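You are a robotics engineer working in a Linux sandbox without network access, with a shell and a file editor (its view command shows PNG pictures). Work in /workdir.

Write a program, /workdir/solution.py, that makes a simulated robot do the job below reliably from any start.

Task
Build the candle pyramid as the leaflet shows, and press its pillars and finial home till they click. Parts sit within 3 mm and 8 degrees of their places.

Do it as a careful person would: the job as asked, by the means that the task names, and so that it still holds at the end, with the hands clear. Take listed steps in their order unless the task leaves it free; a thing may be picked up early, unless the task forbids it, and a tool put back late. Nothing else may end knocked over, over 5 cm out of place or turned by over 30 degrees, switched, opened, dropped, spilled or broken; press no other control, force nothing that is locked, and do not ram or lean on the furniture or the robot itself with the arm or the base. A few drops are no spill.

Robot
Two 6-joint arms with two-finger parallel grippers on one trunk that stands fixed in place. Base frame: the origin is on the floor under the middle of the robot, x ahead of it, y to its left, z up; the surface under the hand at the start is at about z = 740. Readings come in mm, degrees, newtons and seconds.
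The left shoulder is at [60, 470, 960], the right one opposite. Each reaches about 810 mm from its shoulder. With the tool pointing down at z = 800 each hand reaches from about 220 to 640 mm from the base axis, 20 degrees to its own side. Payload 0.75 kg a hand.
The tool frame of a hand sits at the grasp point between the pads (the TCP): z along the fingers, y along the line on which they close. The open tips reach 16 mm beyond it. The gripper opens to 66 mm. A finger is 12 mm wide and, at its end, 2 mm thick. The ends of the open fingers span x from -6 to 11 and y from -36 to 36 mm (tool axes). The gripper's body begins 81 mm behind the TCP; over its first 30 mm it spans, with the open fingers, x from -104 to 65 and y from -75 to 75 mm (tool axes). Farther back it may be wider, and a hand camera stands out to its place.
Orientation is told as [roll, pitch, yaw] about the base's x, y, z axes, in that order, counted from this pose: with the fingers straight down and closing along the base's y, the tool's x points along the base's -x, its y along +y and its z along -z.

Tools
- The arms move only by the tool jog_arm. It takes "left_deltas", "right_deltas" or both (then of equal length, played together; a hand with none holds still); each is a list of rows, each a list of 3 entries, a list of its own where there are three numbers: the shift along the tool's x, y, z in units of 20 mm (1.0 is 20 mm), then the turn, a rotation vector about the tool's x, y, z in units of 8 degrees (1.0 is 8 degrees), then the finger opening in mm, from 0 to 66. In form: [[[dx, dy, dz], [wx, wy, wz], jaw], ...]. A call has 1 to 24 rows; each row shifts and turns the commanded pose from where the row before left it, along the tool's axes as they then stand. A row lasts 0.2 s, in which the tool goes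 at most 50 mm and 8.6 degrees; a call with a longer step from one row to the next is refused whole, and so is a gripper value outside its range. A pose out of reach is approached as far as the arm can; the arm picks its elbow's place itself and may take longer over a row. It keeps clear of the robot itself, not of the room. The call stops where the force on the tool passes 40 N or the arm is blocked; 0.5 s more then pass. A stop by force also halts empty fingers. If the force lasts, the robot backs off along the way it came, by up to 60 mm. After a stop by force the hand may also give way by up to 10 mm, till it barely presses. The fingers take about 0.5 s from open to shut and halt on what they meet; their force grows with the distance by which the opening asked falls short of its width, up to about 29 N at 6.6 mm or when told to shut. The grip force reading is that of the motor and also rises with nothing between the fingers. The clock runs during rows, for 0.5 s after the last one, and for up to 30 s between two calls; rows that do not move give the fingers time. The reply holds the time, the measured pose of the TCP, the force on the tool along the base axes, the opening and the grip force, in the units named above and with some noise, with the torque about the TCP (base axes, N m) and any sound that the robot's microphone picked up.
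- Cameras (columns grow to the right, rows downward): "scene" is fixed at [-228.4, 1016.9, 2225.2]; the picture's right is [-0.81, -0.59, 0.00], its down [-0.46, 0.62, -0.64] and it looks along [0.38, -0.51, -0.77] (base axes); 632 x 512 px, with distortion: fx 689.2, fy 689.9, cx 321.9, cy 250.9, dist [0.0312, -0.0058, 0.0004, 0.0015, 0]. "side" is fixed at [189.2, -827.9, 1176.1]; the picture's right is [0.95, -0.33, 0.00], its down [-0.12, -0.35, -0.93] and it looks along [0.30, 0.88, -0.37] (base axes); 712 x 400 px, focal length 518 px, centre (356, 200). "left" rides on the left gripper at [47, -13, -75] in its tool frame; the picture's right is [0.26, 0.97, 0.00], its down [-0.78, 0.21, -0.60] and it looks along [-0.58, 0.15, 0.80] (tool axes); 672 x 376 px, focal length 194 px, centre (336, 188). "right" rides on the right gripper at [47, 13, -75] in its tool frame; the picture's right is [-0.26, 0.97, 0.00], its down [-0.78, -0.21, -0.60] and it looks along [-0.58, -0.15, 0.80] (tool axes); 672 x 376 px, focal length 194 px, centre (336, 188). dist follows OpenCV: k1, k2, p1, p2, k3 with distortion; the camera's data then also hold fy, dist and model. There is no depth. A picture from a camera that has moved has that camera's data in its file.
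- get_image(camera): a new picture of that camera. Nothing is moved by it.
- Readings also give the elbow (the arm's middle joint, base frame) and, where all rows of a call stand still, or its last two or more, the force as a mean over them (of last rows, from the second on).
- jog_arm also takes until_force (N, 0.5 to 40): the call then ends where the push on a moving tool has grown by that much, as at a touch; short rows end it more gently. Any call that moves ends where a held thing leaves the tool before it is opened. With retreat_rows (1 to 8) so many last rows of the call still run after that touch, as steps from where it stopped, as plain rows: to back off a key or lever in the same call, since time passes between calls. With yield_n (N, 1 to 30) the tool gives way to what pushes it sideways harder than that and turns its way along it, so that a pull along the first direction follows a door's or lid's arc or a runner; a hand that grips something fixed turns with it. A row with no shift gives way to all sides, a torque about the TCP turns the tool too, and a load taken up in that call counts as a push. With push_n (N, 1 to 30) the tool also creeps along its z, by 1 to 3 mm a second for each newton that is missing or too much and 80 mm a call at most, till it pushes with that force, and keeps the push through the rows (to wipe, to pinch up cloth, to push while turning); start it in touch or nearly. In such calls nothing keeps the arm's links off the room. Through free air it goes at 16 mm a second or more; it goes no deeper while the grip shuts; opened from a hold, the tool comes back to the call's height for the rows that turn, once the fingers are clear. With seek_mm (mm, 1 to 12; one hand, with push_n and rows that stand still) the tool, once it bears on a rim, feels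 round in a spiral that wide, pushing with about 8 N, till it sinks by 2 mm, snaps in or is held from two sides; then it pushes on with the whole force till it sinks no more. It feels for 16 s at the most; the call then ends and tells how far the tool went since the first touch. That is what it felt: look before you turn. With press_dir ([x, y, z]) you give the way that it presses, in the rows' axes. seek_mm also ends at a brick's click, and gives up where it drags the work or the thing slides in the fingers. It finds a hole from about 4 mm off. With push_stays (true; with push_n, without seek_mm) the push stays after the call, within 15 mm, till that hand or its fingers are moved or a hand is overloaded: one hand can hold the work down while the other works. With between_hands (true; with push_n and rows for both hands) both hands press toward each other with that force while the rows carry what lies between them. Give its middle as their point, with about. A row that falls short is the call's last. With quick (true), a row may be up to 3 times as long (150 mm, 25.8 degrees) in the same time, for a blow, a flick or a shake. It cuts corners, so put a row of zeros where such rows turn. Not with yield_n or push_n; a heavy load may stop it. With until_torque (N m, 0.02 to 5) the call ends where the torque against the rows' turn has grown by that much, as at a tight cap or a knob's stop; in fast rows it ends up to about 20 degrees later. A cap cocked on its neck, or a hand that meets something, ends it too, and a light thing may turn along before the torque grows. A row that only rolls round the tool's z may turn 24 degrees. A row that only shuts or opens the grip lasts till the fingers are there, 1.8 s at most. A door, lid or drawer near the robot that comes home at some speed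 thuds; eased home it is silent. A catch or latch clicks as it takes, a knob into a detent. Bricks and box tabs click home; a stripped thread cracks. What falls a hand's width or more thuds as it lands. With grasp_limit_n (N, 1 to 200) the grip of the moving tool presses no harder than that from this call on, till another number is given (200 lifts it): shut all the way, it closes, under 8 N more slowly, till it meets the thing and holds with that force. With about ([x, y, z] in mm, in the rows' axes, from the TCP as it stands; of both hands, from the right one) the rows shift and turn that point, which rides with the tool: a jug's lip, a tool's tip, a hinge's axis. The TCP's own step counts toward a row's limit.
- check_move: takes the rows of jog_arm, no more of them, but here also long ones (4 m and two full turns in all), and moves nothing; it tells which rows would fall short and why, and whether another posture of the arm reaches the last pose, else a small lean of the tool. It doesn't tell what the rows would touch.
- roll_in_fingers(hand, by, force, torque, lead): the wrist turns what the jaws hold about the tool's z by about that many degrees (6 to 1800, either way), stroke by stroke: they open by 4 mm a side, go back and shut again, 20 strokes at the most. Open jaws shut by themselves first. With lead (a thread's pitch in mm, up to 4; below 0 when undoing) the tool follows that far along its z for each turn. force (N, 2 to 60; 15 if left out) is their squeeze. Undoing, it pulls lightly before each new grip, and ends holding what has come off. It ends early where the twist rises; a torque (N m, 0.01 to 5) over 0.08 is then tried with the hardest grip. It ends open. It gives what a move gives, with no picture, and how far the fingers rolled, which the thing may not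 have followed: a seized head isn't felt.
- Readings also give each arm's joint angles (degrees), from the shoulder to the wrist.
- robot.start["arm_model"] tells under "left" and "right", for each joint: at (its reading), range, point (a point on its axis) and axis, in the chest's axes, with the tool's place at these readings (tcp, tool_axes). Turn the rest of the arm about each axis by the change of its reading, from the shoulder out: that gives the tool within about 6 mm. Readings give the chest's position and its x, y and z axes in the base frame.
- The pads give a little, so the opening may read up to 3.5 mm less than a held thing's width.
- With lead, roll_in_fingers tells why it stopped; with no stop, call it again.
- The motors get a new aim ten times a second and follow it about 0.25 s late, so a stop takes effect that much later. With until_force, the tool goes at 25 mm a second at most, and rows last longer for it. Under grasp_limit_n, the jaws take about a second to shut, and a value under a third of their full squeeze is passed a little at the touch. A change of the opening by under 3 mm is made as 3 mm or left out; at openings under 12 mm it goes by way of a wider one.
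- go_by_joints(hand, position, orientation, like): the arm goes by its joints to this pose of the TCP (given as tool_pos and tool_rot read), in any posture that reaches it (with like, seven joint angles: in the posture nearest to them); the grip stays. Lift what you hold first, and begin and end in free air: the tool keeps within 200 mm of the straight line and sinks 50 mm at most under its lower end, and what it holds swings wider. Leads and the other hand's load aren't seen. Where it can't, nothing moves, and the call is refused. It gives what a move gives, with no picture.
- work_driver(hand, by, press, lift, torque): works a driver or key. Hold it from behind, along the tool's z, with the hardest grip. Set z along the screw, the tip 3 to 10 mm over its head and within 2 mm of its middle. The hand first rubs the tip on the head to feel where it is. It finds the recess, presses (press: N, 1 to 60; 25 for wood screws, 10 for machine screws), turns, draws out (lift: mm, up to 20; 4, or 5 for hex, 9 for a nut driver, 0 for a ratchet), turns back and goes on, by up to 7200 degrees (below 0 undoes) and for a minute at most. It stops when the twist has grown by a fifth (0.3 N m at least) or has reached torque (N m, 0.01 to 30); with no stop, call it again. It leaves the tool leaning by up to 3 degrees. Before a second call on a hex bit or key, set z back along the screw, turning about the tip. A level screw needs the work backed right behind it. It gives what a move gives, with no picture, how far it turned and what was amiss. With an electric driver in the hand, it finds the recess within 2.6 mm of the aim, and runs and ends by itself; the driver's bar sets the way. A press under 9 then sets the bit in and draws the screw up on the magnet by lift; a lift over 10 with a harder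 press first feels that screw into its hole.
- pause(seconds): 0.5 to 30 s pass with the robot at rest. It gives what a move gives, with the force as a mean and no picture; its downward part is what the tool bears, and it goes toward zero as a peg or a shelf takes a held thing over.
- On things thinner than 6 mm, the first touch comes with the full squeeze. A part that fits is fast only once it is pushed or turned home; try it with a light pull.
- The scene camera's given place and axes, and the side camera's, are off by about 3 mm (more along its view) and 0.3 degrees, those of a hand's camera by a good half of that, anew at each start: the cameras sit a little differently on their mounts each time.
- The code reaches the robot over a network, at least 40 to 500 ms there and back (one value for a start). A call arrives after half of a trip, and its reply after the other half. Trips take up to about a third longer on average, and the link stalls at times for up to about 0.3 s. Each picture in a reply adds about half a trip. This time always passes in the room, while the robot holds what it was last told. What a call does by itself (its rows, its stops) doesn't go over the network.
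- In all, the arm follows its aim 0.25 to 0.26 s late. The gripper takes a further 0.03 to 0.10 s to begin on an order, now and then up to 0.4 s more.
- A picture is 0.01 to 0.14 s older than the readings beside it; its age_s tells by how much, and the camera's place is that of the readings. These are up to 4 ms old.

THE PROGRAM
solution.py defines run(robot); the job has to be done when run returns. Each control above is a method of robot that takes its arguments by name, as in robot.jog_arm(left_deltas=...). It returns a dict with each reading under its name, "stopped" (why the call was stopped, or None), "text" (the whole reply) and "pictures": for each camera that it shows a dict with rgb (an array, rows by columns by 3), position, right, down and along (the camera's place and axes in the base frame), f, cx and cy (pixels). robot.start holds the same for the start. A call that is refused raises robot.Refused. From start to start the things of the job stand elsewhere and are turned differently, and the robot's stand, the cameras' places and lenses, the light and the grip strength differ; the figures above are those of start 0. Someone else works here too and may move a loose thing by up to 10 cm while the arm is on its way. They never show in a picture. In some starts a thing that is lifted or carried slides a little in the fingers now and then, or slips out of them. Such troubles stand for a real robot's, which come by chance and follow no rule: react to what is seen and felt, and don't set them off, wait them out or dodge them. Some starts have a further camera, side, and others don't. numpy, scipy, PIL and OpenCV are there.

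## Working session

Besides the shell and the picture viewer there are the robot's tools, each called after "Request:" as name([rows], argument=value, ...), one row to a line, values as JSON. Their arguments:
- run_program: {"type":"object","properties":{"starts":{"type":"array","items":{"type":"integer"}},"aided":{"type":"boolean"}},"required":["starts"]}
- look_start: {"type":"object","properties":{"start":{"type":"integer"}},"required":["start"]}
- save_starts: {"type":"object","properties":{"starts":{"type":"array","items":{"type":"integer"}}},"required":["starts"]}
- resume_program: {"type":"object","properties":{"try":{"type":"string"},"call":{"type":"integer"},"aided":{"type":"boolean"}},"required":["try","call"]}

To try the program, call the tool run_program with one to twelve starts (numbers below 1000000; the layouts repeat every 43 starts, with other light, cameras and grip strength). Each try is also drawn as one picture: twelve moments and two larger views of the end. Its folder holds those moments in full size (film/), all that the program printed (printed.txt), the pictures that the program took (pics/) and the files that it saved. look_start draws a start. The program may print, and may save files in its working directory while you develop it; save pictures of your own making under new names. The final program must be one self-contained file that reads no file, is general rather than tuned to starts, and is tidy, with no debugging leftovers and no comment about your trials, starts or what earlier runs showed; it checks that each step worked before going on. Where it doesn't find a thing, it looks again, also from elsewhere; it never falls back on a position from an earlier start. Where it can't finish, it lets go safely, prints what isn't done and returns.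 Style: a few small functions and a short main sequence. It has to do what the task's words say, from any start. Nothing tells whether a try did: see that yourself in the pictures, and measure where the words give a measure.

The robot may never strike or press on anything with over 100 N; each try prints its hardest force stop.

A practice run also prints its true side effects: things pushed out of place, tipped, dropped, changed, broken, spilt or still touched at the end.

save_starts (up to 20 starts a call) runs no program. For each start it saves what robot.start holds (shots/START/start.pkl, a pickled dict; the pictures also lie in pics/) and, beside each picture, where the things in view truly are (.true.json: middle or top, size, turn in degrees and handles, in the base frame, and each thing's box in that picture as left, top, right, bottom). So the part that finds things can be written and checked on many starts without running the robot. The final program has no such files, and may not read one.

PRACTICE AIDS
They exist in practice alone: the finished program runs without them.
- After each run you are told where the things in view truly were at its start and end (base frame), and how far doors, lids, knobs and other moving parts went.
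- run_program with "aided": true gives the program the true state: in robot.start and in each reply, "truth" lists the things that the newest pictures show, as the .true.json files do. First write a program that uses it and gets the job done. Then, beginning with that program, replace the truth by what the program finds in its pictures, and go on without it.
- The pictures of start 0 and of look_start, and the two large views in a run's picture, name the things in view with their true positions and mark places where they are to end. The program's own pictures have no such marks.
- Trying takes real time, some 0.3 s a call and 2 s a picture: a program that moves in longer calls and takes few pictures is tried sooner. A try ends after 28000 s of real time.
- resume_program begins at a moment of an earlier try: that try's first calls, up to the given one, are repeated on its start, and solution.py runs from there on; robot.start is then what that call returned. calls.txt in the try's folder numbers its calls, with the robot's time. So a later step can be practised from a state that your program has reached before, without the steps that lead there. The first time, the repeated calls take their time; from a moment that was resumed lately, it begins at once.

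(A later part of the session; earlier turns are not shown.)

View /workdir/v/a.png

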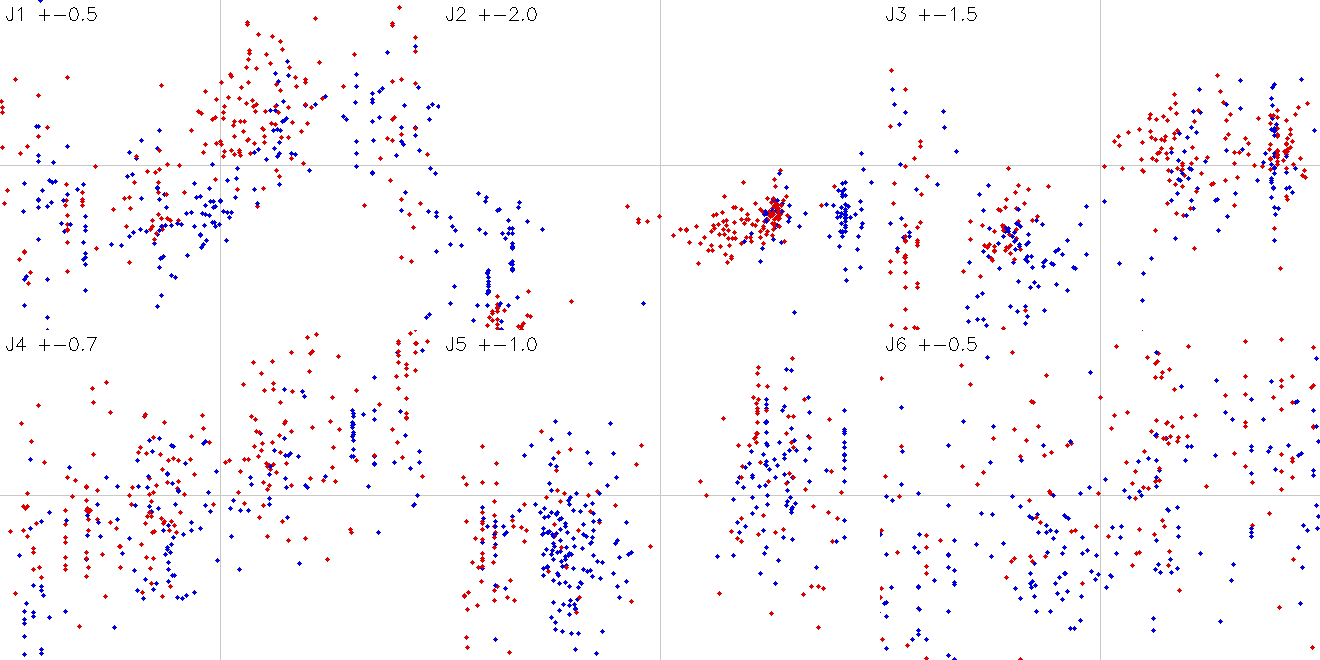

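```bash
cd /workdir; ls; ls src runs | head -80; wc -l src/*
```

```text
__pycache__
arm.pkl
armfit.py
ba.pkl
ba.py
coldata.pkl
coldata2.pkl
colours.json
colours_old.json
dev0.py
fric.py
gain.pkl
kin.py
lib.py
pics
rec.py
runs
shots
solution.py
src
start0
tools.py
traincol.py
v
vt.py
runs:
004_start0
005_start0
006_start0
006_start43
006_start86
007_start0
007_start129
007_start172
007_start215
007_start43
007_start86
008_start0
008_start13
008_start24
008_start3
008_start33
008_start8
009_start0
009_start1
009_start11
009_start18
009_start2
009_start21
009_start22
009_start35
009_start37
009_start4
009_start5
009_start7
010_start1
010_start11
010_start18
010_start21
010_start4
010_start5
010_start7

src:
p1_geo.py
p2_shapes.py
p3_parts.txt
p3z_nodes.py
p4_view.py
p5_arm.py
p6_fit.py
p7_plan.py
p8_shop.py
p9_skills.py
   65 src/p1_geo.py
  117 src/p2_shapes.py
   54 src/p3_parts.txt
   98 src/p3z_nodes.py
  186 src/p4_view.py
  196 src/p5_arm.py
  267 src/p6_fit.py
  192 src/p7_plan.py
  209 src/p8_shop.py
  174 src/p9_skills.py
 1558 total
```

```bash
cd /workdir; cat lib.py; cat solution.py; cat src/p1_geo*; cat src/p3_parts.txt
```

```text
import re,math,numpy as np,cv2,json,os,itertools,functools,glob
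from scipy.spatial.transform import Rotation
cv2.setNumThreads(1)
G=globals()
def src(n): return open(os.environ.get('SRC','/workdir/src')+'/'+n).read()
def _ex(n): exec(compile(src(n).replace('~','') if n.endswith('txt') else src(n),'/workdir/src/'+n,'exec'),G)
for n in ('p1_geo.py','p2_shapes.py','p3_parts.txt'): _ex(n)
SOLIDS['other finger']=mirrored(SOLIDS['finger'])
SHAPES={k:Shape(v) for k,v in SOLIDS.items()}
PIXEL_OFFSET=0.5
RGB=np.array([(150,172,150),(85,45,25),(205,175,105),(205,195,150),(200,195,188),(160,30,25),(25,80,35),(170,120,30),(45,30,15),(22,22,20)],float)
LIGHTNESS=np.log(RGB.mean(1))
COLOURS=json.load(open('/workdir/colours.json'))
for n in sorted(os.listdir(os.environ.get('SRC','/workdir/src'))):
    if n>'p3z' and n.endswith('.py'): _ex(n)
COLOUR_FIT=colour_table()
DEV=dict(R=None,quiet=False)
def log(*a):
    R=DEV['R']
    if R: R.pr(*a)
    elif not DEV['quiet']: print(*a)
def dev_look(shop,arm,view,doubted):
    R=DEV['R']
    if R:
        R.note(what='look',side=arm.side,T=view.T.copy(),gain=arm.gain,bodies=[(b.kind,b.T.copy(),view.scores.get(b),b is arm.held) for b in shop.bodies+arm.fingers],q=arm.q.copy(),tool=arm.tool.T.copy())
        d=[(b.kind,int(view.scores[b][0]),round(float(view.scores[b][1]),2)) for b in doubted if 'finger' not in b.kind]
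        if d: R.pr('   doubted',*d)
np.set_printoptions(precision=2,suppress=True,linewidth=200,legacy='1.25')
import pickle
def dev_slide(arm,T,path):
    R=DEV['R']
    if R: R.note(what='go',side=arm.side,want=path[-1],got=arm.q.copy(),aim=arm.aim.copy(),heading=arm.heading.copy(),trim=arm.trim.copy(),err=step_between(T,arm.tool.T),held=arm.held and arm.held.kind)
def dev_step(shop,k):
    R=DEV['R']
    if k<DEV.get('first',0) or k>DEV.get('last',99) or k in DEV.get('skip',()): return True
    log('STEP',k)
    if R:
        for a in shop.arms:a.robot=None
        pickle.dump((shop,k,R.n),open(f'ck{k}.pkl','wb'))
        for a in shop.arms:a.robot=R
import sys; sys.path.insert(0,'/workdir')
from lib import *
from rec import Rec
import traceback
def run(robot):
    R=DEV['R']=Rec(robot);start=int(os.getcwd().split('start')[-1])
    keep={7:(0,1,2,3,4),11:(0,1,2,3,4),5:(0,5,6,7,8),21:(0,5,6,7,8)}.get(start,(0,1,9,10,11,12,13,14,20))
    DEV['skip']=[k for k in range(21) if k not in keep]
    try:
        shop=Workshop(R);shop.survey();build(shop)
    except Exception: R.pr(traceback.format_exc())
    print('ok',R.t)
# ---------------------------------------------------------------- geometry

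UP = np.array([0.0, 0.0, 1.0])
TABLE_Z = 740.0
BOARD_Z = 748.0


def unit(v):
    return v / np.maximum(np.linalg.norm(v, axis=-1, keepdims=True), 1e-9)


def shift(x=0.0, y=0.0, z=0.0):
    T = np.eye(4)
    T[:3, 3] = x, y, z
    return T


def turn(axis, degrees):
    """Rotation about the x, y or z axis as a 4 x 4 pose."""
    i, j = {"x": (1, 2), "y": (2, 0), "z": (0, 1)}[axis]
    T = np.eye(4)
    T[i, i] = T[j, j] = math.cos(math.radians(degrees))
    T[j, i] = math.sin(math.radians(degrees))
    T[i, j] = -T[j, i]
    return T


def pose(position, rotation):
    T = np.eye(4)
    T[:3, :3], T[:3, 3] = rotation, position
    return T


def inverse(T):
    return pose(-T[:3, :3].T @ T[:3, 3], T[:3, :3].T)


def apply(T, points):
    return np.asarray(points, float) @ T[:3, :3].T + T[:3, 3]


def nudged(T, step):
    """T shifted by step[:3] (mm) and turned about its origin by step[3:] (degrees), in outer axes."""
    return pose(T[:3, 3] + step[:3], cv2.Rodrigues(np.radians(step[3:]))[0] @ T[:3, :3])


def step_between(A, B):
    """The step that nudges A into B."""
    spin = Rotation.from_matrix(B[:3, :3] @ A[:3, :3].T).as_rotvec(degrees=True)
    return np.r_[B[:3, 3] - A[:3, 3], spin]


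def angle_between(a, b):
    return math.degrees(math.acos(np.clip(unit(a) @ unit(b), -1, 1)))


def bearing(v):
    return math.degrees(math.atan2(v[1], v[0]))


def tool_pose(x, y, z, heading, tilt):
    """A tool pose whose fingers lean from straight down toward a heading."""
    return shift(x, y, z) @ turn("z", heading) @ turn("y", 180 - tilt)


CUPS = [(x * 50, y * 60) for x in (1, -1) for y in (1, -1)]
PILLAR_SOCKETS = [(x * 66, 0) for x in (1, -1)]
FIGURE_SOCKETS = [turn("z", 60 + 120 * k) @ shift(31) for k in range(3)]
SLOTS = [turn("z", 60 * k) @ shift(17.6~) for k in range(6)]
CANDLE_STANDS = [(0, y) for y in (93, 31, -31, -93)]
PILLAR_STANDS = [(79.8~, 92.9~), (80~, -2.3~)]
SPINDLE_STAND = (79.9~, -96.9~)
FIGURE_STANDS = [(-65~, -41.9~), (-155.1~, -41.8~), (-110.1~, -101.9~)]
VANE_STANDS = [shift(-180.3~ + 48 * k, 147.8~, 17.2~) @ turn("z", -90) for k in range(6)]
FINIAL_STAND = (-30.1~, -60.8~)
DISC = 16.8~
PLATE = 22.1~

SOLIDS = {
    "base": rod(WOOD, 0, 6, 97) + rod(HOLE, 6~, 11.8~, 98) + turned(WOOD, (11, 97~), (DISC, 94~))
    + socket(BRASS, DISC, 29.7~, 10.7~, 4.2~)
    + copies(socket(WOOD, DISC, 29.6~, 10.7~, 4~), [shift(*at) for at in PILLAR_SOCKETS])
    + copies(rod(BRASS, DISC, DISC + 1, 15.5~) + socket(BRASS, DISC, 30.6~, 9.4~, 7.2~), [shift(*at) for at in CUPS]),
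    "turntable": rod(BRASS, 0, 18, 3) + rod(WHITE, 18, PLATE, 44) + socket(WOOD, PLATE, 41.6~, 7.6~, 2.9~)
    + copies(socket(WOOD, PLATE, 30.9~, 7.7~, 3.9~), FIGURE_SOCKETS),
    "fir": rod(WOOD, 0, 9, 3.5) + rod(WOOD, 9, 18, 5.5) + turned(GREEN, (18.3~, 12~), (32, 5.9~))
    + turned(GREEN, (31.9~, 10~), (44, 3.9~)) + turned(GREEN, (44.2~, 7.5~), (57, 0.5)),
    "toadstool": rod(WOOD, 0, 9, 3.5) + rod(WHITE, 8.7~, 31, 8~)
    + turned(RED, (30.2~, 12.4~), (34, 12.5~), (40, 10.3~), (43, 7.7~), (45, 2)),
    "snowman": rod(WOOD, 0, 9, 3.5) + turned(WHITE, (9.1~, 7.3~), (13, 10.8~), (19, 11.2~), (25, 11.1~), (30, 6))
    + turned(WHITE, (29, 5.5), (32, 7.4~), (37, 8.3~), (42.5, 7.5~)) + rod(BLACK, 42, 44.1~, 8.7~) + rod(BLACK, 43, 52.1~, 5.4~),
    "candle": turned(RED, (0, 6.9), (62.8~, 6.9), (69.6~, 1.5)),
    "pillar": rod(WOOD, 0, 14, 4) + rod(WOOD, 13, 25~, 8) + rod(RED, 17, 20.5, 8.2)
    + turned(WOOD, (24, 6.1~), (45, 7.5~), (82, 5.8~))
    + turned(WOOD, (82, 5.7), (91.6~, 7.5~), (113.9~, 8~)) + rod(RED, 106.3~, 109.8~, 8.2)
    + rod(WOOD, 113, 125.4~, 3.9~),
    "spindle": rod(BRASS, 0, 110, 2.6~) + rod(RED, 108~, 120, 7.2~) + rod(RED, 120.1~, 121.7~, 13.8~)
    + turned(BRASS, (121, 3.7), (135, 3.7), (137, 2)),
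    "yoke": block(RED, -60, 60, -8~, 8~, 0.9~, 9.8~)
    + copies(socket(WOOD, 0, 10, 11.9~, 4.2~), [shift(*at) for at in PILLAR_SOCKETS]) + socket(WOOD, 0, 10, 12.1~, 3.1~),
    "hub": rod(WOOD, 0, 18.9~, 27.1~) + rod(WOOD, 19, 28, 2.8~) + copies(block(HOLE, -5.2~, 4.8~, -2.4~, 2.4~, 19, 19.8), SLOTS),
    "vane": block(WOOD, -4, 5.5~, -2.2, 2.2, -13.7~, 0) + block(WOOD, -3.8~, 25~, -2.6~, 2.5~, 0, 18.3~)
    + copies(leaf(BLADE, 1.5, (21.7~, 6.3~), (80.2~, 20.5~), (84.7~, 18.1~), (91~, 4.5~)), [shift(0, 0, 10~) @ turn("x", 39.3~)]),
    "finial": rod(HOLE, -0.05, 0, 3.4) + rod(RED, 0, 9~, 7.3~) + rod(RED, 8, 30, 5.1~) + turned(RED, (27, 5.1), (29.5~, 7.4~), (35.5~, 7.4~), (45.5~, 0.7)),
    "right board": block(BOARD, -182.5~, 111.3~, -131.1~, 127.1~, -8, 0)
    + copies(socket(BOARD, 0, 11.3~, 12.1~, 8.1~), [shift(*at) for at in CANDLE_STANDS])
    + copies(socket(BOARD, 0, 12.9~, 8.9~, 4.5), [shift(*at) for at in PILLAR_STANDS])
    + copies(socket(BOARD, 0, 7.2~, 9.1~, 4.6~), [shift(*at) for at in FIGURE_STANDS])
    + rod(BOARD, 0, 23~, 8.1~, SPINDLE_STAND) + socket(BOARD, 0, 15~, 9.3~, 4.5, (-125.7~, 69.5~)),
    "left board": block(BOARD, -207.9~, 86.7~, -90.2~, 168.5~, -8, 0) + socket(BOARD, 0, 9.4~, 12.5~, 8.1~, FINIAL_STAND)
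    + copies(block(BOARD, -8.4~, 9.6~, -6.9~, 6.6~, -16.5, -2.1~), VANE_STANDS),
    "leaflet": copies(block(WHITE, 0, 2, -210~, 210~, 0, 297~), [turn("y", 29~)]),
    "palm": block(BLACK, -32, 32, -79, 79, -115, -77) + block(BLACK, 20, 69, -40, 40, -115, -68)
    + stack(BLACK, (-138, -80, -66, -29, 29), (-118, -116, -30, -29, 29), (-92, -105, -96, -29, 29))
    + block(BLACK, -70, 0, -29, 29, -140, -105) + block(BLACK, -42, 42, -48, 48, -245, -111),
    "finger": stack(BLACK, (-37, -19.4~, 19.2~, 4.7~, 27~), (-10, -9.4~, 14.5~, 2~, 15.5~), (15.6~, -0.3~, 9.2~, -0.6~, 1.3~))
    + stack(BLACK, (-75, -23, 24, 8, 24), (-56, -25, 21, 6.3, 24), (-37, -19.6, 19, 5, 24))
    + copies(rod(BLACK, 4, 24.8~, 9~), [shift(19.1~, 0, -48.6~) @ turn("x", -90)]),
}
```

```bash
cd /workdir; cat src/p2_shapes.py src/p3z_nodes.py src/p4_view.py
```

```text
# ---------------------------------------------------------------- shapes

TABLE, BOARD, WOOD, BLADE, WHITE, RED, GREEN, BRASS, HOLE, BLACK = range(10)


def turned(colour, *profile, at=(0, 0)):
    """A convex solid of revolution from (z, radius) pairs."""
    n = 8 * int(np.clip(round(max(r for _, r in profile) ** 0.5 * 0.8), 2, 8))
    a = np.arange(n) * 2 * np.pi / n
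    grow = 2 / (1 + math.cos(np.pi / n))
    rings = [np.c_[at[0] + grow * r * np.cos(a), at[1] + grow * r * np.sin(a), 0 * a + z] for z, r in profile]
    return [(colour, np.array(rings))]


def rod(colour, z0, z1, radius, at=(0, 0)):
    return turned(colour, (z0, radius), (z1, radius), at=at)


def socket(colour, z0, z1, radius, bore, at=(0, 0)):
    return rod(colour, z0, z1, radius, at) + rod(HOLE, z1, z1 + 0.05, bore, at)


def stack(colour, *levels):
    """A convex solid from rectangles (z, x0, x1, y0, y1)."""
    rings = [[(x0, y0, z), (x1, y0, z), (x1, y1, z), (x0, y1, z)] for z, x0, x1, y0, y1 in levels]
    return [(colour, np.array(rings, float))]


def block(colour, x0, x1, y0, y1, z0, z1):
    return stack(colour, (z0, x0, x1, y0, y1), (z1, x0, x1, y0, y1))


def leaf(colour, thickness, *outline):
    """A flat convex solid that is symmetric about x, from (x, half width) pairs."""
    ring = [(x, -w) for x, w in outline] + [(x, w) for x, w in outline[::-1]]
    return [(colour, np.array([[(x, y, z) for x, y in ring] for z in (-thickness / 2, thickness / 2)]))]


def copies(solids, poses):
    return [(colour, apply(T, rings)) for T in poses for colour, rings in solids]


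def mirrored(solids):
    return [(colour, rings[:, ::-1] * [1, -1, 1]) for colour, rings in solids]


class Shape:
    """Convex solids with the face planes and edges that are needed to draw them."""

    def __init__(self, solids):
        self.solids = solids
        self.colours = np.array([colour for colour, _ in solids])
        self.planes, edges = [], []
        for _, rings in solids:
            after = np.roll(rings, -1, 1)
            side = unit(np.cross(after[:-1] - rings[:-1] + after[1:] - rings[1:], rings[1:] - rings[:-1]))
            cap = np.ones_like(rings[:1]) * unit(np.cross(rings[0], after[0]).sum(0))
            faces = np.concatenate([-cap, side, cap])
            normals = np.vstack([-cap[0, 0], cap[0, 0], *side])
            anchors = np.vstack([rings[0, 0], rings[-1, 0], *rings[:-1]])
            self.planes.append((normals, (normals * anchors).sum(1)))
            edges.append(np.stack([rings, after, faces[:-1], faces[1:]], 2).reshape(-1, 4, 3))
            edges.append(np.stack([rings[:-1], rings[1:], side, np.roll(side, 1, 1)], 2).reshape(-1, 4, 3))
        self.edges = np.concatenate(edges)
        self.sharp = (self.edges[:, 2] * self.edges[:, 3]).sum(1) < 0.75
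        low = np.array([rings.min((0, 1)) for _, rings in solids])
        high = np.array([rings.max((0, 1)) for _, rings in solids])
        self.corners = np.stack([np.where(pick, high, low) for pick in np.ndindex(2, 2, 2)], 1)
        self.middle = (low.min(0) + high.max(0)) / 2
        self.vertices = np.vstack([rings.reshape(-1, 3) for _, rings in solids])
        self.radius = np.linalg.norm(self.vertices - self.middle, axis=1).max()
        self.low, self.high = low, high

    def gaps(self, points, limit=15.0):
        """About how far each point lies outside the shape, up to a limit; below zero inside."""
        def within(xyz, low, high):
            inner = (xyz > (low - limit)[:, None]) & (xyz < (high + limit)[:, None])
            return np.flatnonzero(inner[0] & inner[1] & inner[2])
        gap = np.full(len(points), float(limit))
        near = within(points.T, self.low.min(0), self.high.max(0))
        xyz = np.ascontiguousarray(points.T[:, near])
        for low, high, (normals, offsets) in zip(self.low, self.high, self.planes if len(near) else []):
            index = within(xyz, low, high)
            gap[near[index]] = np.minimum(gap[near[index]], (normals @ xyz[:, index] - offsets[:, None]).max(0))
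        return gap

    @functools.cache
    def skin(self, spacing):
        """Points on the surface about this far apart, and their colours."""
        points, colours = [], []
        for colour, rings in self.solids:
            rings = np.concatenate([rings[:1].mean(1, keepdims=True) + 0 * rings[:1], rings,
                                    rings[-1:].mean(1, keepdims=True) + 0 * rings[:1]])
            for a, b in zip(rings, rings[1:]):
                up = np.linspace(0, 1, 2 + int(2 * np.linalg.norm(b - a, axis=1).max() / spacing))[:, None, None]
                ring = a + up * (b - a)
                side = np.roll(ring, -1, 1) - ring
                along = np.linspace(0, 1, 2 + int(2 * np.linalg.norm(side, axis=2).max() / spacing))[:-1]
                points.append((ring + along[:, None, None, None] * side).reshape(-1, 3))
                colours.append(np.full(len(points[-1]), colour))
        points, colours = np.vstack(points), np.concatenate(colours)
        index = np.unique(np.round(points / spacing) @ [1, 1e3, 1e6], return_index=True)[1]
        index = index[self.gaps(points[index], 1) > -0.2]
        return points[index], colours[index]

    def cast(self, origin, rays, k):
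        """Distance along each ray to solid k (inf for a miss) and the normal there."""
        normals, offsets = self.planes[k]
        slope = rays @ normals.T + 1e-12
        t = (offsets - normals @ origin) / slope
        entries = np.where(slope < 0, t, -np.inf)
        face = entries.argmax(1)
        enter = entries[np.arange(len(rays)), face]
        hit = (enter < np.where(slope > 0, t, np.inf).min(1)) & (enter > 0)
        return np.where(hit, enter, np.inf), normals[face]


# ---------------------------------------------------------------- estimated poses

class Node:
    """A pose that is kept relative to a parent node (None: the base frame)."""

    def __init__(self, local, parent=None):
        self.local, self.parent, self.slot = local, parent, None

    @property
    def T(self):
        return self.parent.T @ self.local if self.parent else self.local

    def lineage(self):
        return [self] + (self.parent.lineage() if self.parent else [])

    def spread(self):
        """The step in base axes that each of the node's six unknowns causes."""
        return np.kron(np.eye(2), self.T[:3, :3])

    def correct(self, step):
        self.local = self.local @ nudged(np.eye(4), step)


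class Body(Node):
    """A thing with a shape."""

    def __init__(self, kind, local, parent=None):
        super().__init__(local, parent)
        self.kind, self.shape = kind, SHAPES[kind]

    @property
    def middle(self):
        return apply(self.T, self.shape.middle)


def lever(offset):
    """Turns a step about one point into the same step about a point at this offset."""
    M = np.eye(6)
    M[:3, 3:] = np.radians(np.cross(offset, np.eye(3)))
    return M


class Belief:
    """The joint uncertainty of all estimated poses: the covariance of a Kalman filter."""

    def __init__(self):
        self.nodes, self.P = [], np.zeros((0, 0))

    def reset(self, node, sigma, frame=None):
        """Forget what is known of a node's pose on its parent, but for these spreads."""
        if node not in self.nodes:
            node.slot = slice(len(self.P), len(self.P) + 6)
            self.nodes.append(node)
            self.P = np.pad(self.P, (0, 6))
        self.P[node.slot] = self.P[:, node.slot] = 0
        self.loosen(node, sigma, frame)
        return node

    def loosen(self, node, sigma, frame=None):
        """Add uncertainty (mm and degrees) along and about the axes of a frame, by default the node's own."""
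        A = np.eye(6)
        if frame is not None:
            relative = inverse(node.T) @ frame
            A = lever(-relative[:3, 3]) @ np.kron(np.eye(2), relative[:3, :3])
        self.P[node.slot, node.slot] += A * np.square(sigma) @ A.T

    def attach(self, body, parent, T, sigma, frame=None):
        body.parent, body.local = parent, inverse(parent.T) @ T if parent else T
        return self.reset(body, sigma, frame)

    def fade(self, node, kept, sigma):
        """Let a node's pose drift back toward its parent's, keeping this share of the difference."""
        node.local = nudged(np.eye(4), kept * step_between(np.eye(4), node.local))
        self.P[node.slot] *= kept
        self.P[:, node.slot] *= kept
        self.loosen(node, np.multiply(sigma, math.sqrt(1 - kept ** 2)))

    def sensitivity(self, node, point):
        """The node's step about a point per unit of each unknown."""
        G = np.zeros((6, len(self.P)))
        for link in node.lineage():
            if link.slot:
                G[:, link.slot] = lever(point - link.T[:3, 3]) @ link.spread()
        return G

    def correct(self, step):
        for node in self.nodes:
            node.correct(step[node.slot])

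    def save(self):
        return self.P.copy(), [vars(node).copy() for node in self.nodes]

    def restore(self, saved):
        self.P = saved[0].copy()
        for node, fields in zip(self.nodes, saved[1]):
            vars(node).update(fields)


# ---------------------------------------------------------------- pictures

SAMPLE_GAP = 2.5
LIT_TABLE = np.array([175, 185, 162])
SEARCH = np.arange(-8.0, 8.1, 0.5)


def colour_features(rgb):
    r, g, b = np.moveaxis(np.log(rgb + 10.0), -1, 0)
    return np.stack([(r + g + b) / 3, r - g, b - g], -1)


def colour_table():
    """For 64 levels of red, green and blue: how well each colour class explains them (0 to 1)."""
    features = colour_features(np.moveaxis(np.mgrid[2:256:4, 2:256:4, 2:256:4], 0, -1).reshape(-1, 3))
    fit = np.zeros((len(features), BLACK + 1), np.float32)
    for colour, mean, root in COLOURS:
        z = (features - mean) @ np.array(root)
        fit[:, colour] += abs(np.linalg.det(root)) * (1 + (z * z).sum(1) / 6) ** -4.5
    return (fit / (fit.max(1, keepdims=True) + 0.01)) ** 0.7


def table_gain(pictures):
    """The colour gain that gives the lit table its usual colour."""
    rgb = np.vstack([picture["rgb"][::4, ::4].reshape(-1, 3) for picture in pictures]).astype(float)
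    level, red, blue = colour_features(rgb).T
    table = rgb[(level > 4.3) & (np.abs(red + 0.09) < 0.07) & (np.abs(blue + 0.13) < 0.1)]
    low, high = np.percentile(table.sum(1), (50, 85))
    return LIT_TABLE / np.median(table[(table.sum(1) >= low) & (table.sum(1) <= high)], 0)


def camera_pose(picture):
    axes = np.array([picture[k] for k in ("right", "down", "along")]).T
    return pose(picture["position"], Rotation.from_matrix(axes).as_matrix())


class View:
    """One picture of a hand camera, and the camera's pose."""

    def __init__(self, picture, gain=1.0):
        self.rgb = picture["rgb"].astype(np.float32) * np.float32(gain)
        self.f, self.centre = picture["f"], np.array([picture["cx"], picture["cy"]]) - PIXEL_OFFSET
        self.size = np.array(self.rgb.shape[1::-1])
        self.T = camera_pose(picture)
        level = np.minimum(cv2.GaussianBlur(self.rgb, (0, 0), 0.6), 255).astype(np.int32) // 4
        self.code = (level[..., 0] * 64 + level[..., 1]) * 64 + level[..., 2]

    def pixels(self, points):
        """Pixels of points in the camera's frame."""
        return self.centre + self.f * points[..., :2] / np.maximum(points[..., 2:], 1.0)

    def project(self, points):
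        return self.pixels(apply(inverse(self.T), points))

    def rays(self, uv):
        return np.c_[(uv - self.centre) / self.f, np.ones(len(uv))] @ self.T[:3, :3].T

    def inside(self, uv, margin=2):
        return ((uv > margin) & (uv < self.size - 1 - margin)).all(-1)

    def agreement(self, uv, colour):
        """How well the pixels at uv show these colours (0 to 1)."""
        u, v = (np.clip(uv[..., k] + 0.5, 0, self.size[k] - 1).astype(int) for k in (0, 1))
        return COLOUR_FIT[self.code[v, u], colour]

    def cast(self, uv, bodies):
        """What the model shows at these pixels: depth, body index (-1: none), colour and normal."""
        rays = self.rays(uv)
        depth = np.where(rays[:, 2] < -0.01, (TABLE_Z - 0.3 - self.T[2, 3]) / np.minimum(rays[:, 2], -0.01), 1e5)
        owner, colour, normal = np.full(len(uv), -1), np.full(len(uv), TABLE), np.tile(UP, (len(uv), 1))
        for i, body in enumerate(bodies):
            corners = apply(inverse(self.T) @ body.T, body.shape.corners)
            box = self.pixels(corners)
            low, high = box.min(1), box.max(1)
            behind = corners[..., 2].min(1) < 1
            low[behind], high[behind] = -1e9, 1e9
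            near = np.flatnonzero(((uv > low.min(0)) & (uv < high.max(0))).all(1))
            if not len(near):
                continue
            origin, local = apply(inverse(body.T), self.T[:3, 3]), rays[near] @ body.T[:3, :3]
            u, v = uv[near].T
            within = (u > low[:, :1]) & (u < high[:, :1]) & (v > low[:, 1:]) & (v < high[:, 1:])
            for k in np.flatnonzero(within.any(1)):
                t, n = body.shape.cast(origin, local[within[k]], k)
                index = near[within[k]]
                closer = t < depth[index]
                index = index[closer]
                depth[index], owner[index], colour[index] = t[closer], i, body.shape.colours[k]
                normal[index] = n[closer] @ body.T[:3, :3].T
        return depth, owner, colour, normal

    def paint(self, bodies):
        """A quick picture of the colours that the model expects."""
        canvas = np.full(self.code.shape, TABLE, np.uint8)
        solids = [(colour, apply(body.T, rings.reshape(-1, 3))) for body in bodies for colour, rings in body.shape.solids]
        for colour, points in sorted(solids, key=lambda solid: solid[1][:, 2].max()):
            points = apply(inverse(self.T), points)
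            if points[:, 2].max() > 5:
                hull = cv2.convexHull(np.clip(self.pixels(points) * 4, -1e5, 1e5).astype(np.int32))
                cv2.fillConvexPoly(canvas, hull, int(colour), shift=2)
        return canvas

    def outline(self, body):
        """Evenly spaced points on a body's silhouette and creases, with their directions (camera frame)."""
        T = inverse(self.T) @ body.T
        a, b, first, second = np.moveaxis(body.shape.edges, 1, 0)
        eye = inverse(T)[:3, 3] - a
        front = np.c_[(eye * first).sum(1), (eye * second).sum(1)] > 0
        index = np.flatnonzero((front[:, 0] != front[:, 1]) | (front[:, 0] & body.shape.sharp))
        a, b = apply(T, a[index]), apply(T, b[index])
        pieces = np.ceil(np.linalg.norm(b - a, axis=1) / 10 + 1e-9).astype(int)
        edge = np.repeat(np.arange(len(index)), pieces)
        start = (np.arange(len(edge)) - (np.cumsum(pieces) - pieces)[edge]) / pieces[edge]
        p, q = (a[edge] + (b - a)[edge] * s[:, None] for s in (start, start + 1 / pieces[edge]))
        seen = (np.minimum(p[:, 2], q[:, 2]) > 15) & (self.inside(self.pixels(p)) | self.inside(self.pixels(q)))
        ends = np.r_[0, np.cumsum(np.linalg.norm(self.pixels(q) - self.pixels(p), axis=1) * seen)]
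        at = np.arange(SAMPLE_GAP / 2, ends[-1], SAMPLE_GAP)
        piece = np.searchsorted(ends, at) - 1
        edge = edge[piece]
        along = start[piece] + (at - ends[piece]) / np.diff(ends)[piece] / pieces[edge]
        return a[edge] + (b - a)[edge] * along[:, None], unit(b - a)[edge], np.c_[index[edge], along]


class Edges:
    """The edges of some bodies that the model expects to be visible in a view."""

    def __init__(self, view, bodies, wanted):
        outlines = [view.outline(bodies[i]) for i in wanted]
        self.body = np.repeat(wanted, [len(o[0]) for o in outlines])
        points, tangents, self.source = (np.concatenate(column) for column in zip(*outlines))
        self.uv, self.depth, self.points = view.pixels(points), points[:, 2], apply(view.T, points)
        self.across = unit((view.pixels(points + 0.1 * tangents) - self.uv)[:, ::-1] * [1, -1])
        self.keep(view.inside(self.uv, 4) & (view.cast(self.uv, bodies)[0] > self.depth - 0.4))
        sides = np.concatenate([self.uv - 0.9 * self.across, self.uv + 0.9 * self.across])
        _, owner, colour, normal = (x.reshape(2, len(self.uv), *x.shape[1:]) for x in view.cast(sides, bodies))
        self.colour, self.owner, self.lit = colour.T, owner.T, normal[1, :, 2] - normal[0, :, 2]
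        crease = ((normal[0] * normal[1]).sum(1) < 0.6) & (colour[0] != BLACK)
        self.keep(((colour[0] != colour[1]) | crease) & (self.owner == self.body[:, None]).any(1))
        finger = np.array([body.kind.endswith("finger") for body in bodies] + [False])
        self.keep(finger[self.body] | ~finger[self.owner].any(1))

    def keep(self, mask):
        self.__dict__ = {name: value[mask] for name, value in vars(self).items()}

    def evidence(self, view, scale=1.0):
        """For each edge and each offset across it: how much the picture looks like this edge there."""
        scale = np.reshape(scale, (-1, 1))
        across = (scale * self.across)[:, None]
        uv = (self.uv[:, None] + SEARCH[:, None] * across).astype(np.float32)
        along = (0.8 * across[..., ::-1] * [1, -1]).astype(np.float32)
        line = sum(cv2.remap(view.rgb, uv + k * along, None, cv2.INTER_CUBIC, borderMode=cv2.BORDER_REPLICATE)
                   for k in (-1, 0, 1)) / 3
        change = line[:, 3:] + line[:, 2:-1] - line[:, 1:-2] - line[:, :-3]
        slope = np.linalg.norm(change, axis=2) / 3
        left, peak, right = slope[:, :-2], slope[:, 1:-1], slope[:, 2:]
        is_peak = (peak >= left) & (peak > right)
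        offset = SEARCH[2:-3] + 0.25 + 0.25 * (left - right) / np.minimum(left - 2 * peak + right, -1e-6) * is_peak
        contrast = peak / (line[:, 2:-3].mean(2) + 50)
        strength = is_peak * contrast ** 2 / (contrast ** 2 + 0.1 ** 2)
        for side, sign in enumerate((-1, 1)):
            beside = self.uv[:, None] + (offset + 1.4 * sign)[..., None] * across
            strength *= 0.06 + view.agreement(beside, self.colour[:, side, None])
        same = self.colour[:, 0] == self.colour[:, 1]
        brighter = np.where(same, np.tanh(3 * self.lit), np.tanh(4 * np.diff(LIGHTNESS[self.colour])[:, 0]))
        agrees = brighter[:, None] * change[:, 1:-1].sum(2) / (3 ** 1.5 * peak + 1e-6)
        return offset * scale, strength * np.clip(0.8 + agrees, 0.05, 1) * np.where(same, 0.6, 1)[:, None]

    def pull(self, view):
        """Pixels by which each edge moves across itself per mm that its point moves in the base frame."""
        tilt = -(self.across * (self.uv - view.centre)).sum(1) / view.f
        return view.f / self.depth[:, None] * np.c_[self.across, tilt] @ view.T[:3, :3].T

    def jacobian(self, view, centre):
        """Pixels per mm and degree of a step of the edges' body about this centre."""
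        pull = self.pull(view)
        return np.c_[pull, np.cross(self.points - centre, pull) * np.pi / 180]


def soft_match(offset, strength, expected, sigma):
    """The likeliest miss of each edge from its expected offset, and the trust in it."""
    miss = offset - expected[:, None]
    weight = strength * np.exp(-0.5 * (miss / np.reshape(sigma, (-1, 1))) ** 2)
    total = weight.sum(1)
    return (weight * miss).sum(1) / (total + 1e-9), total / (total + 0.15)
```

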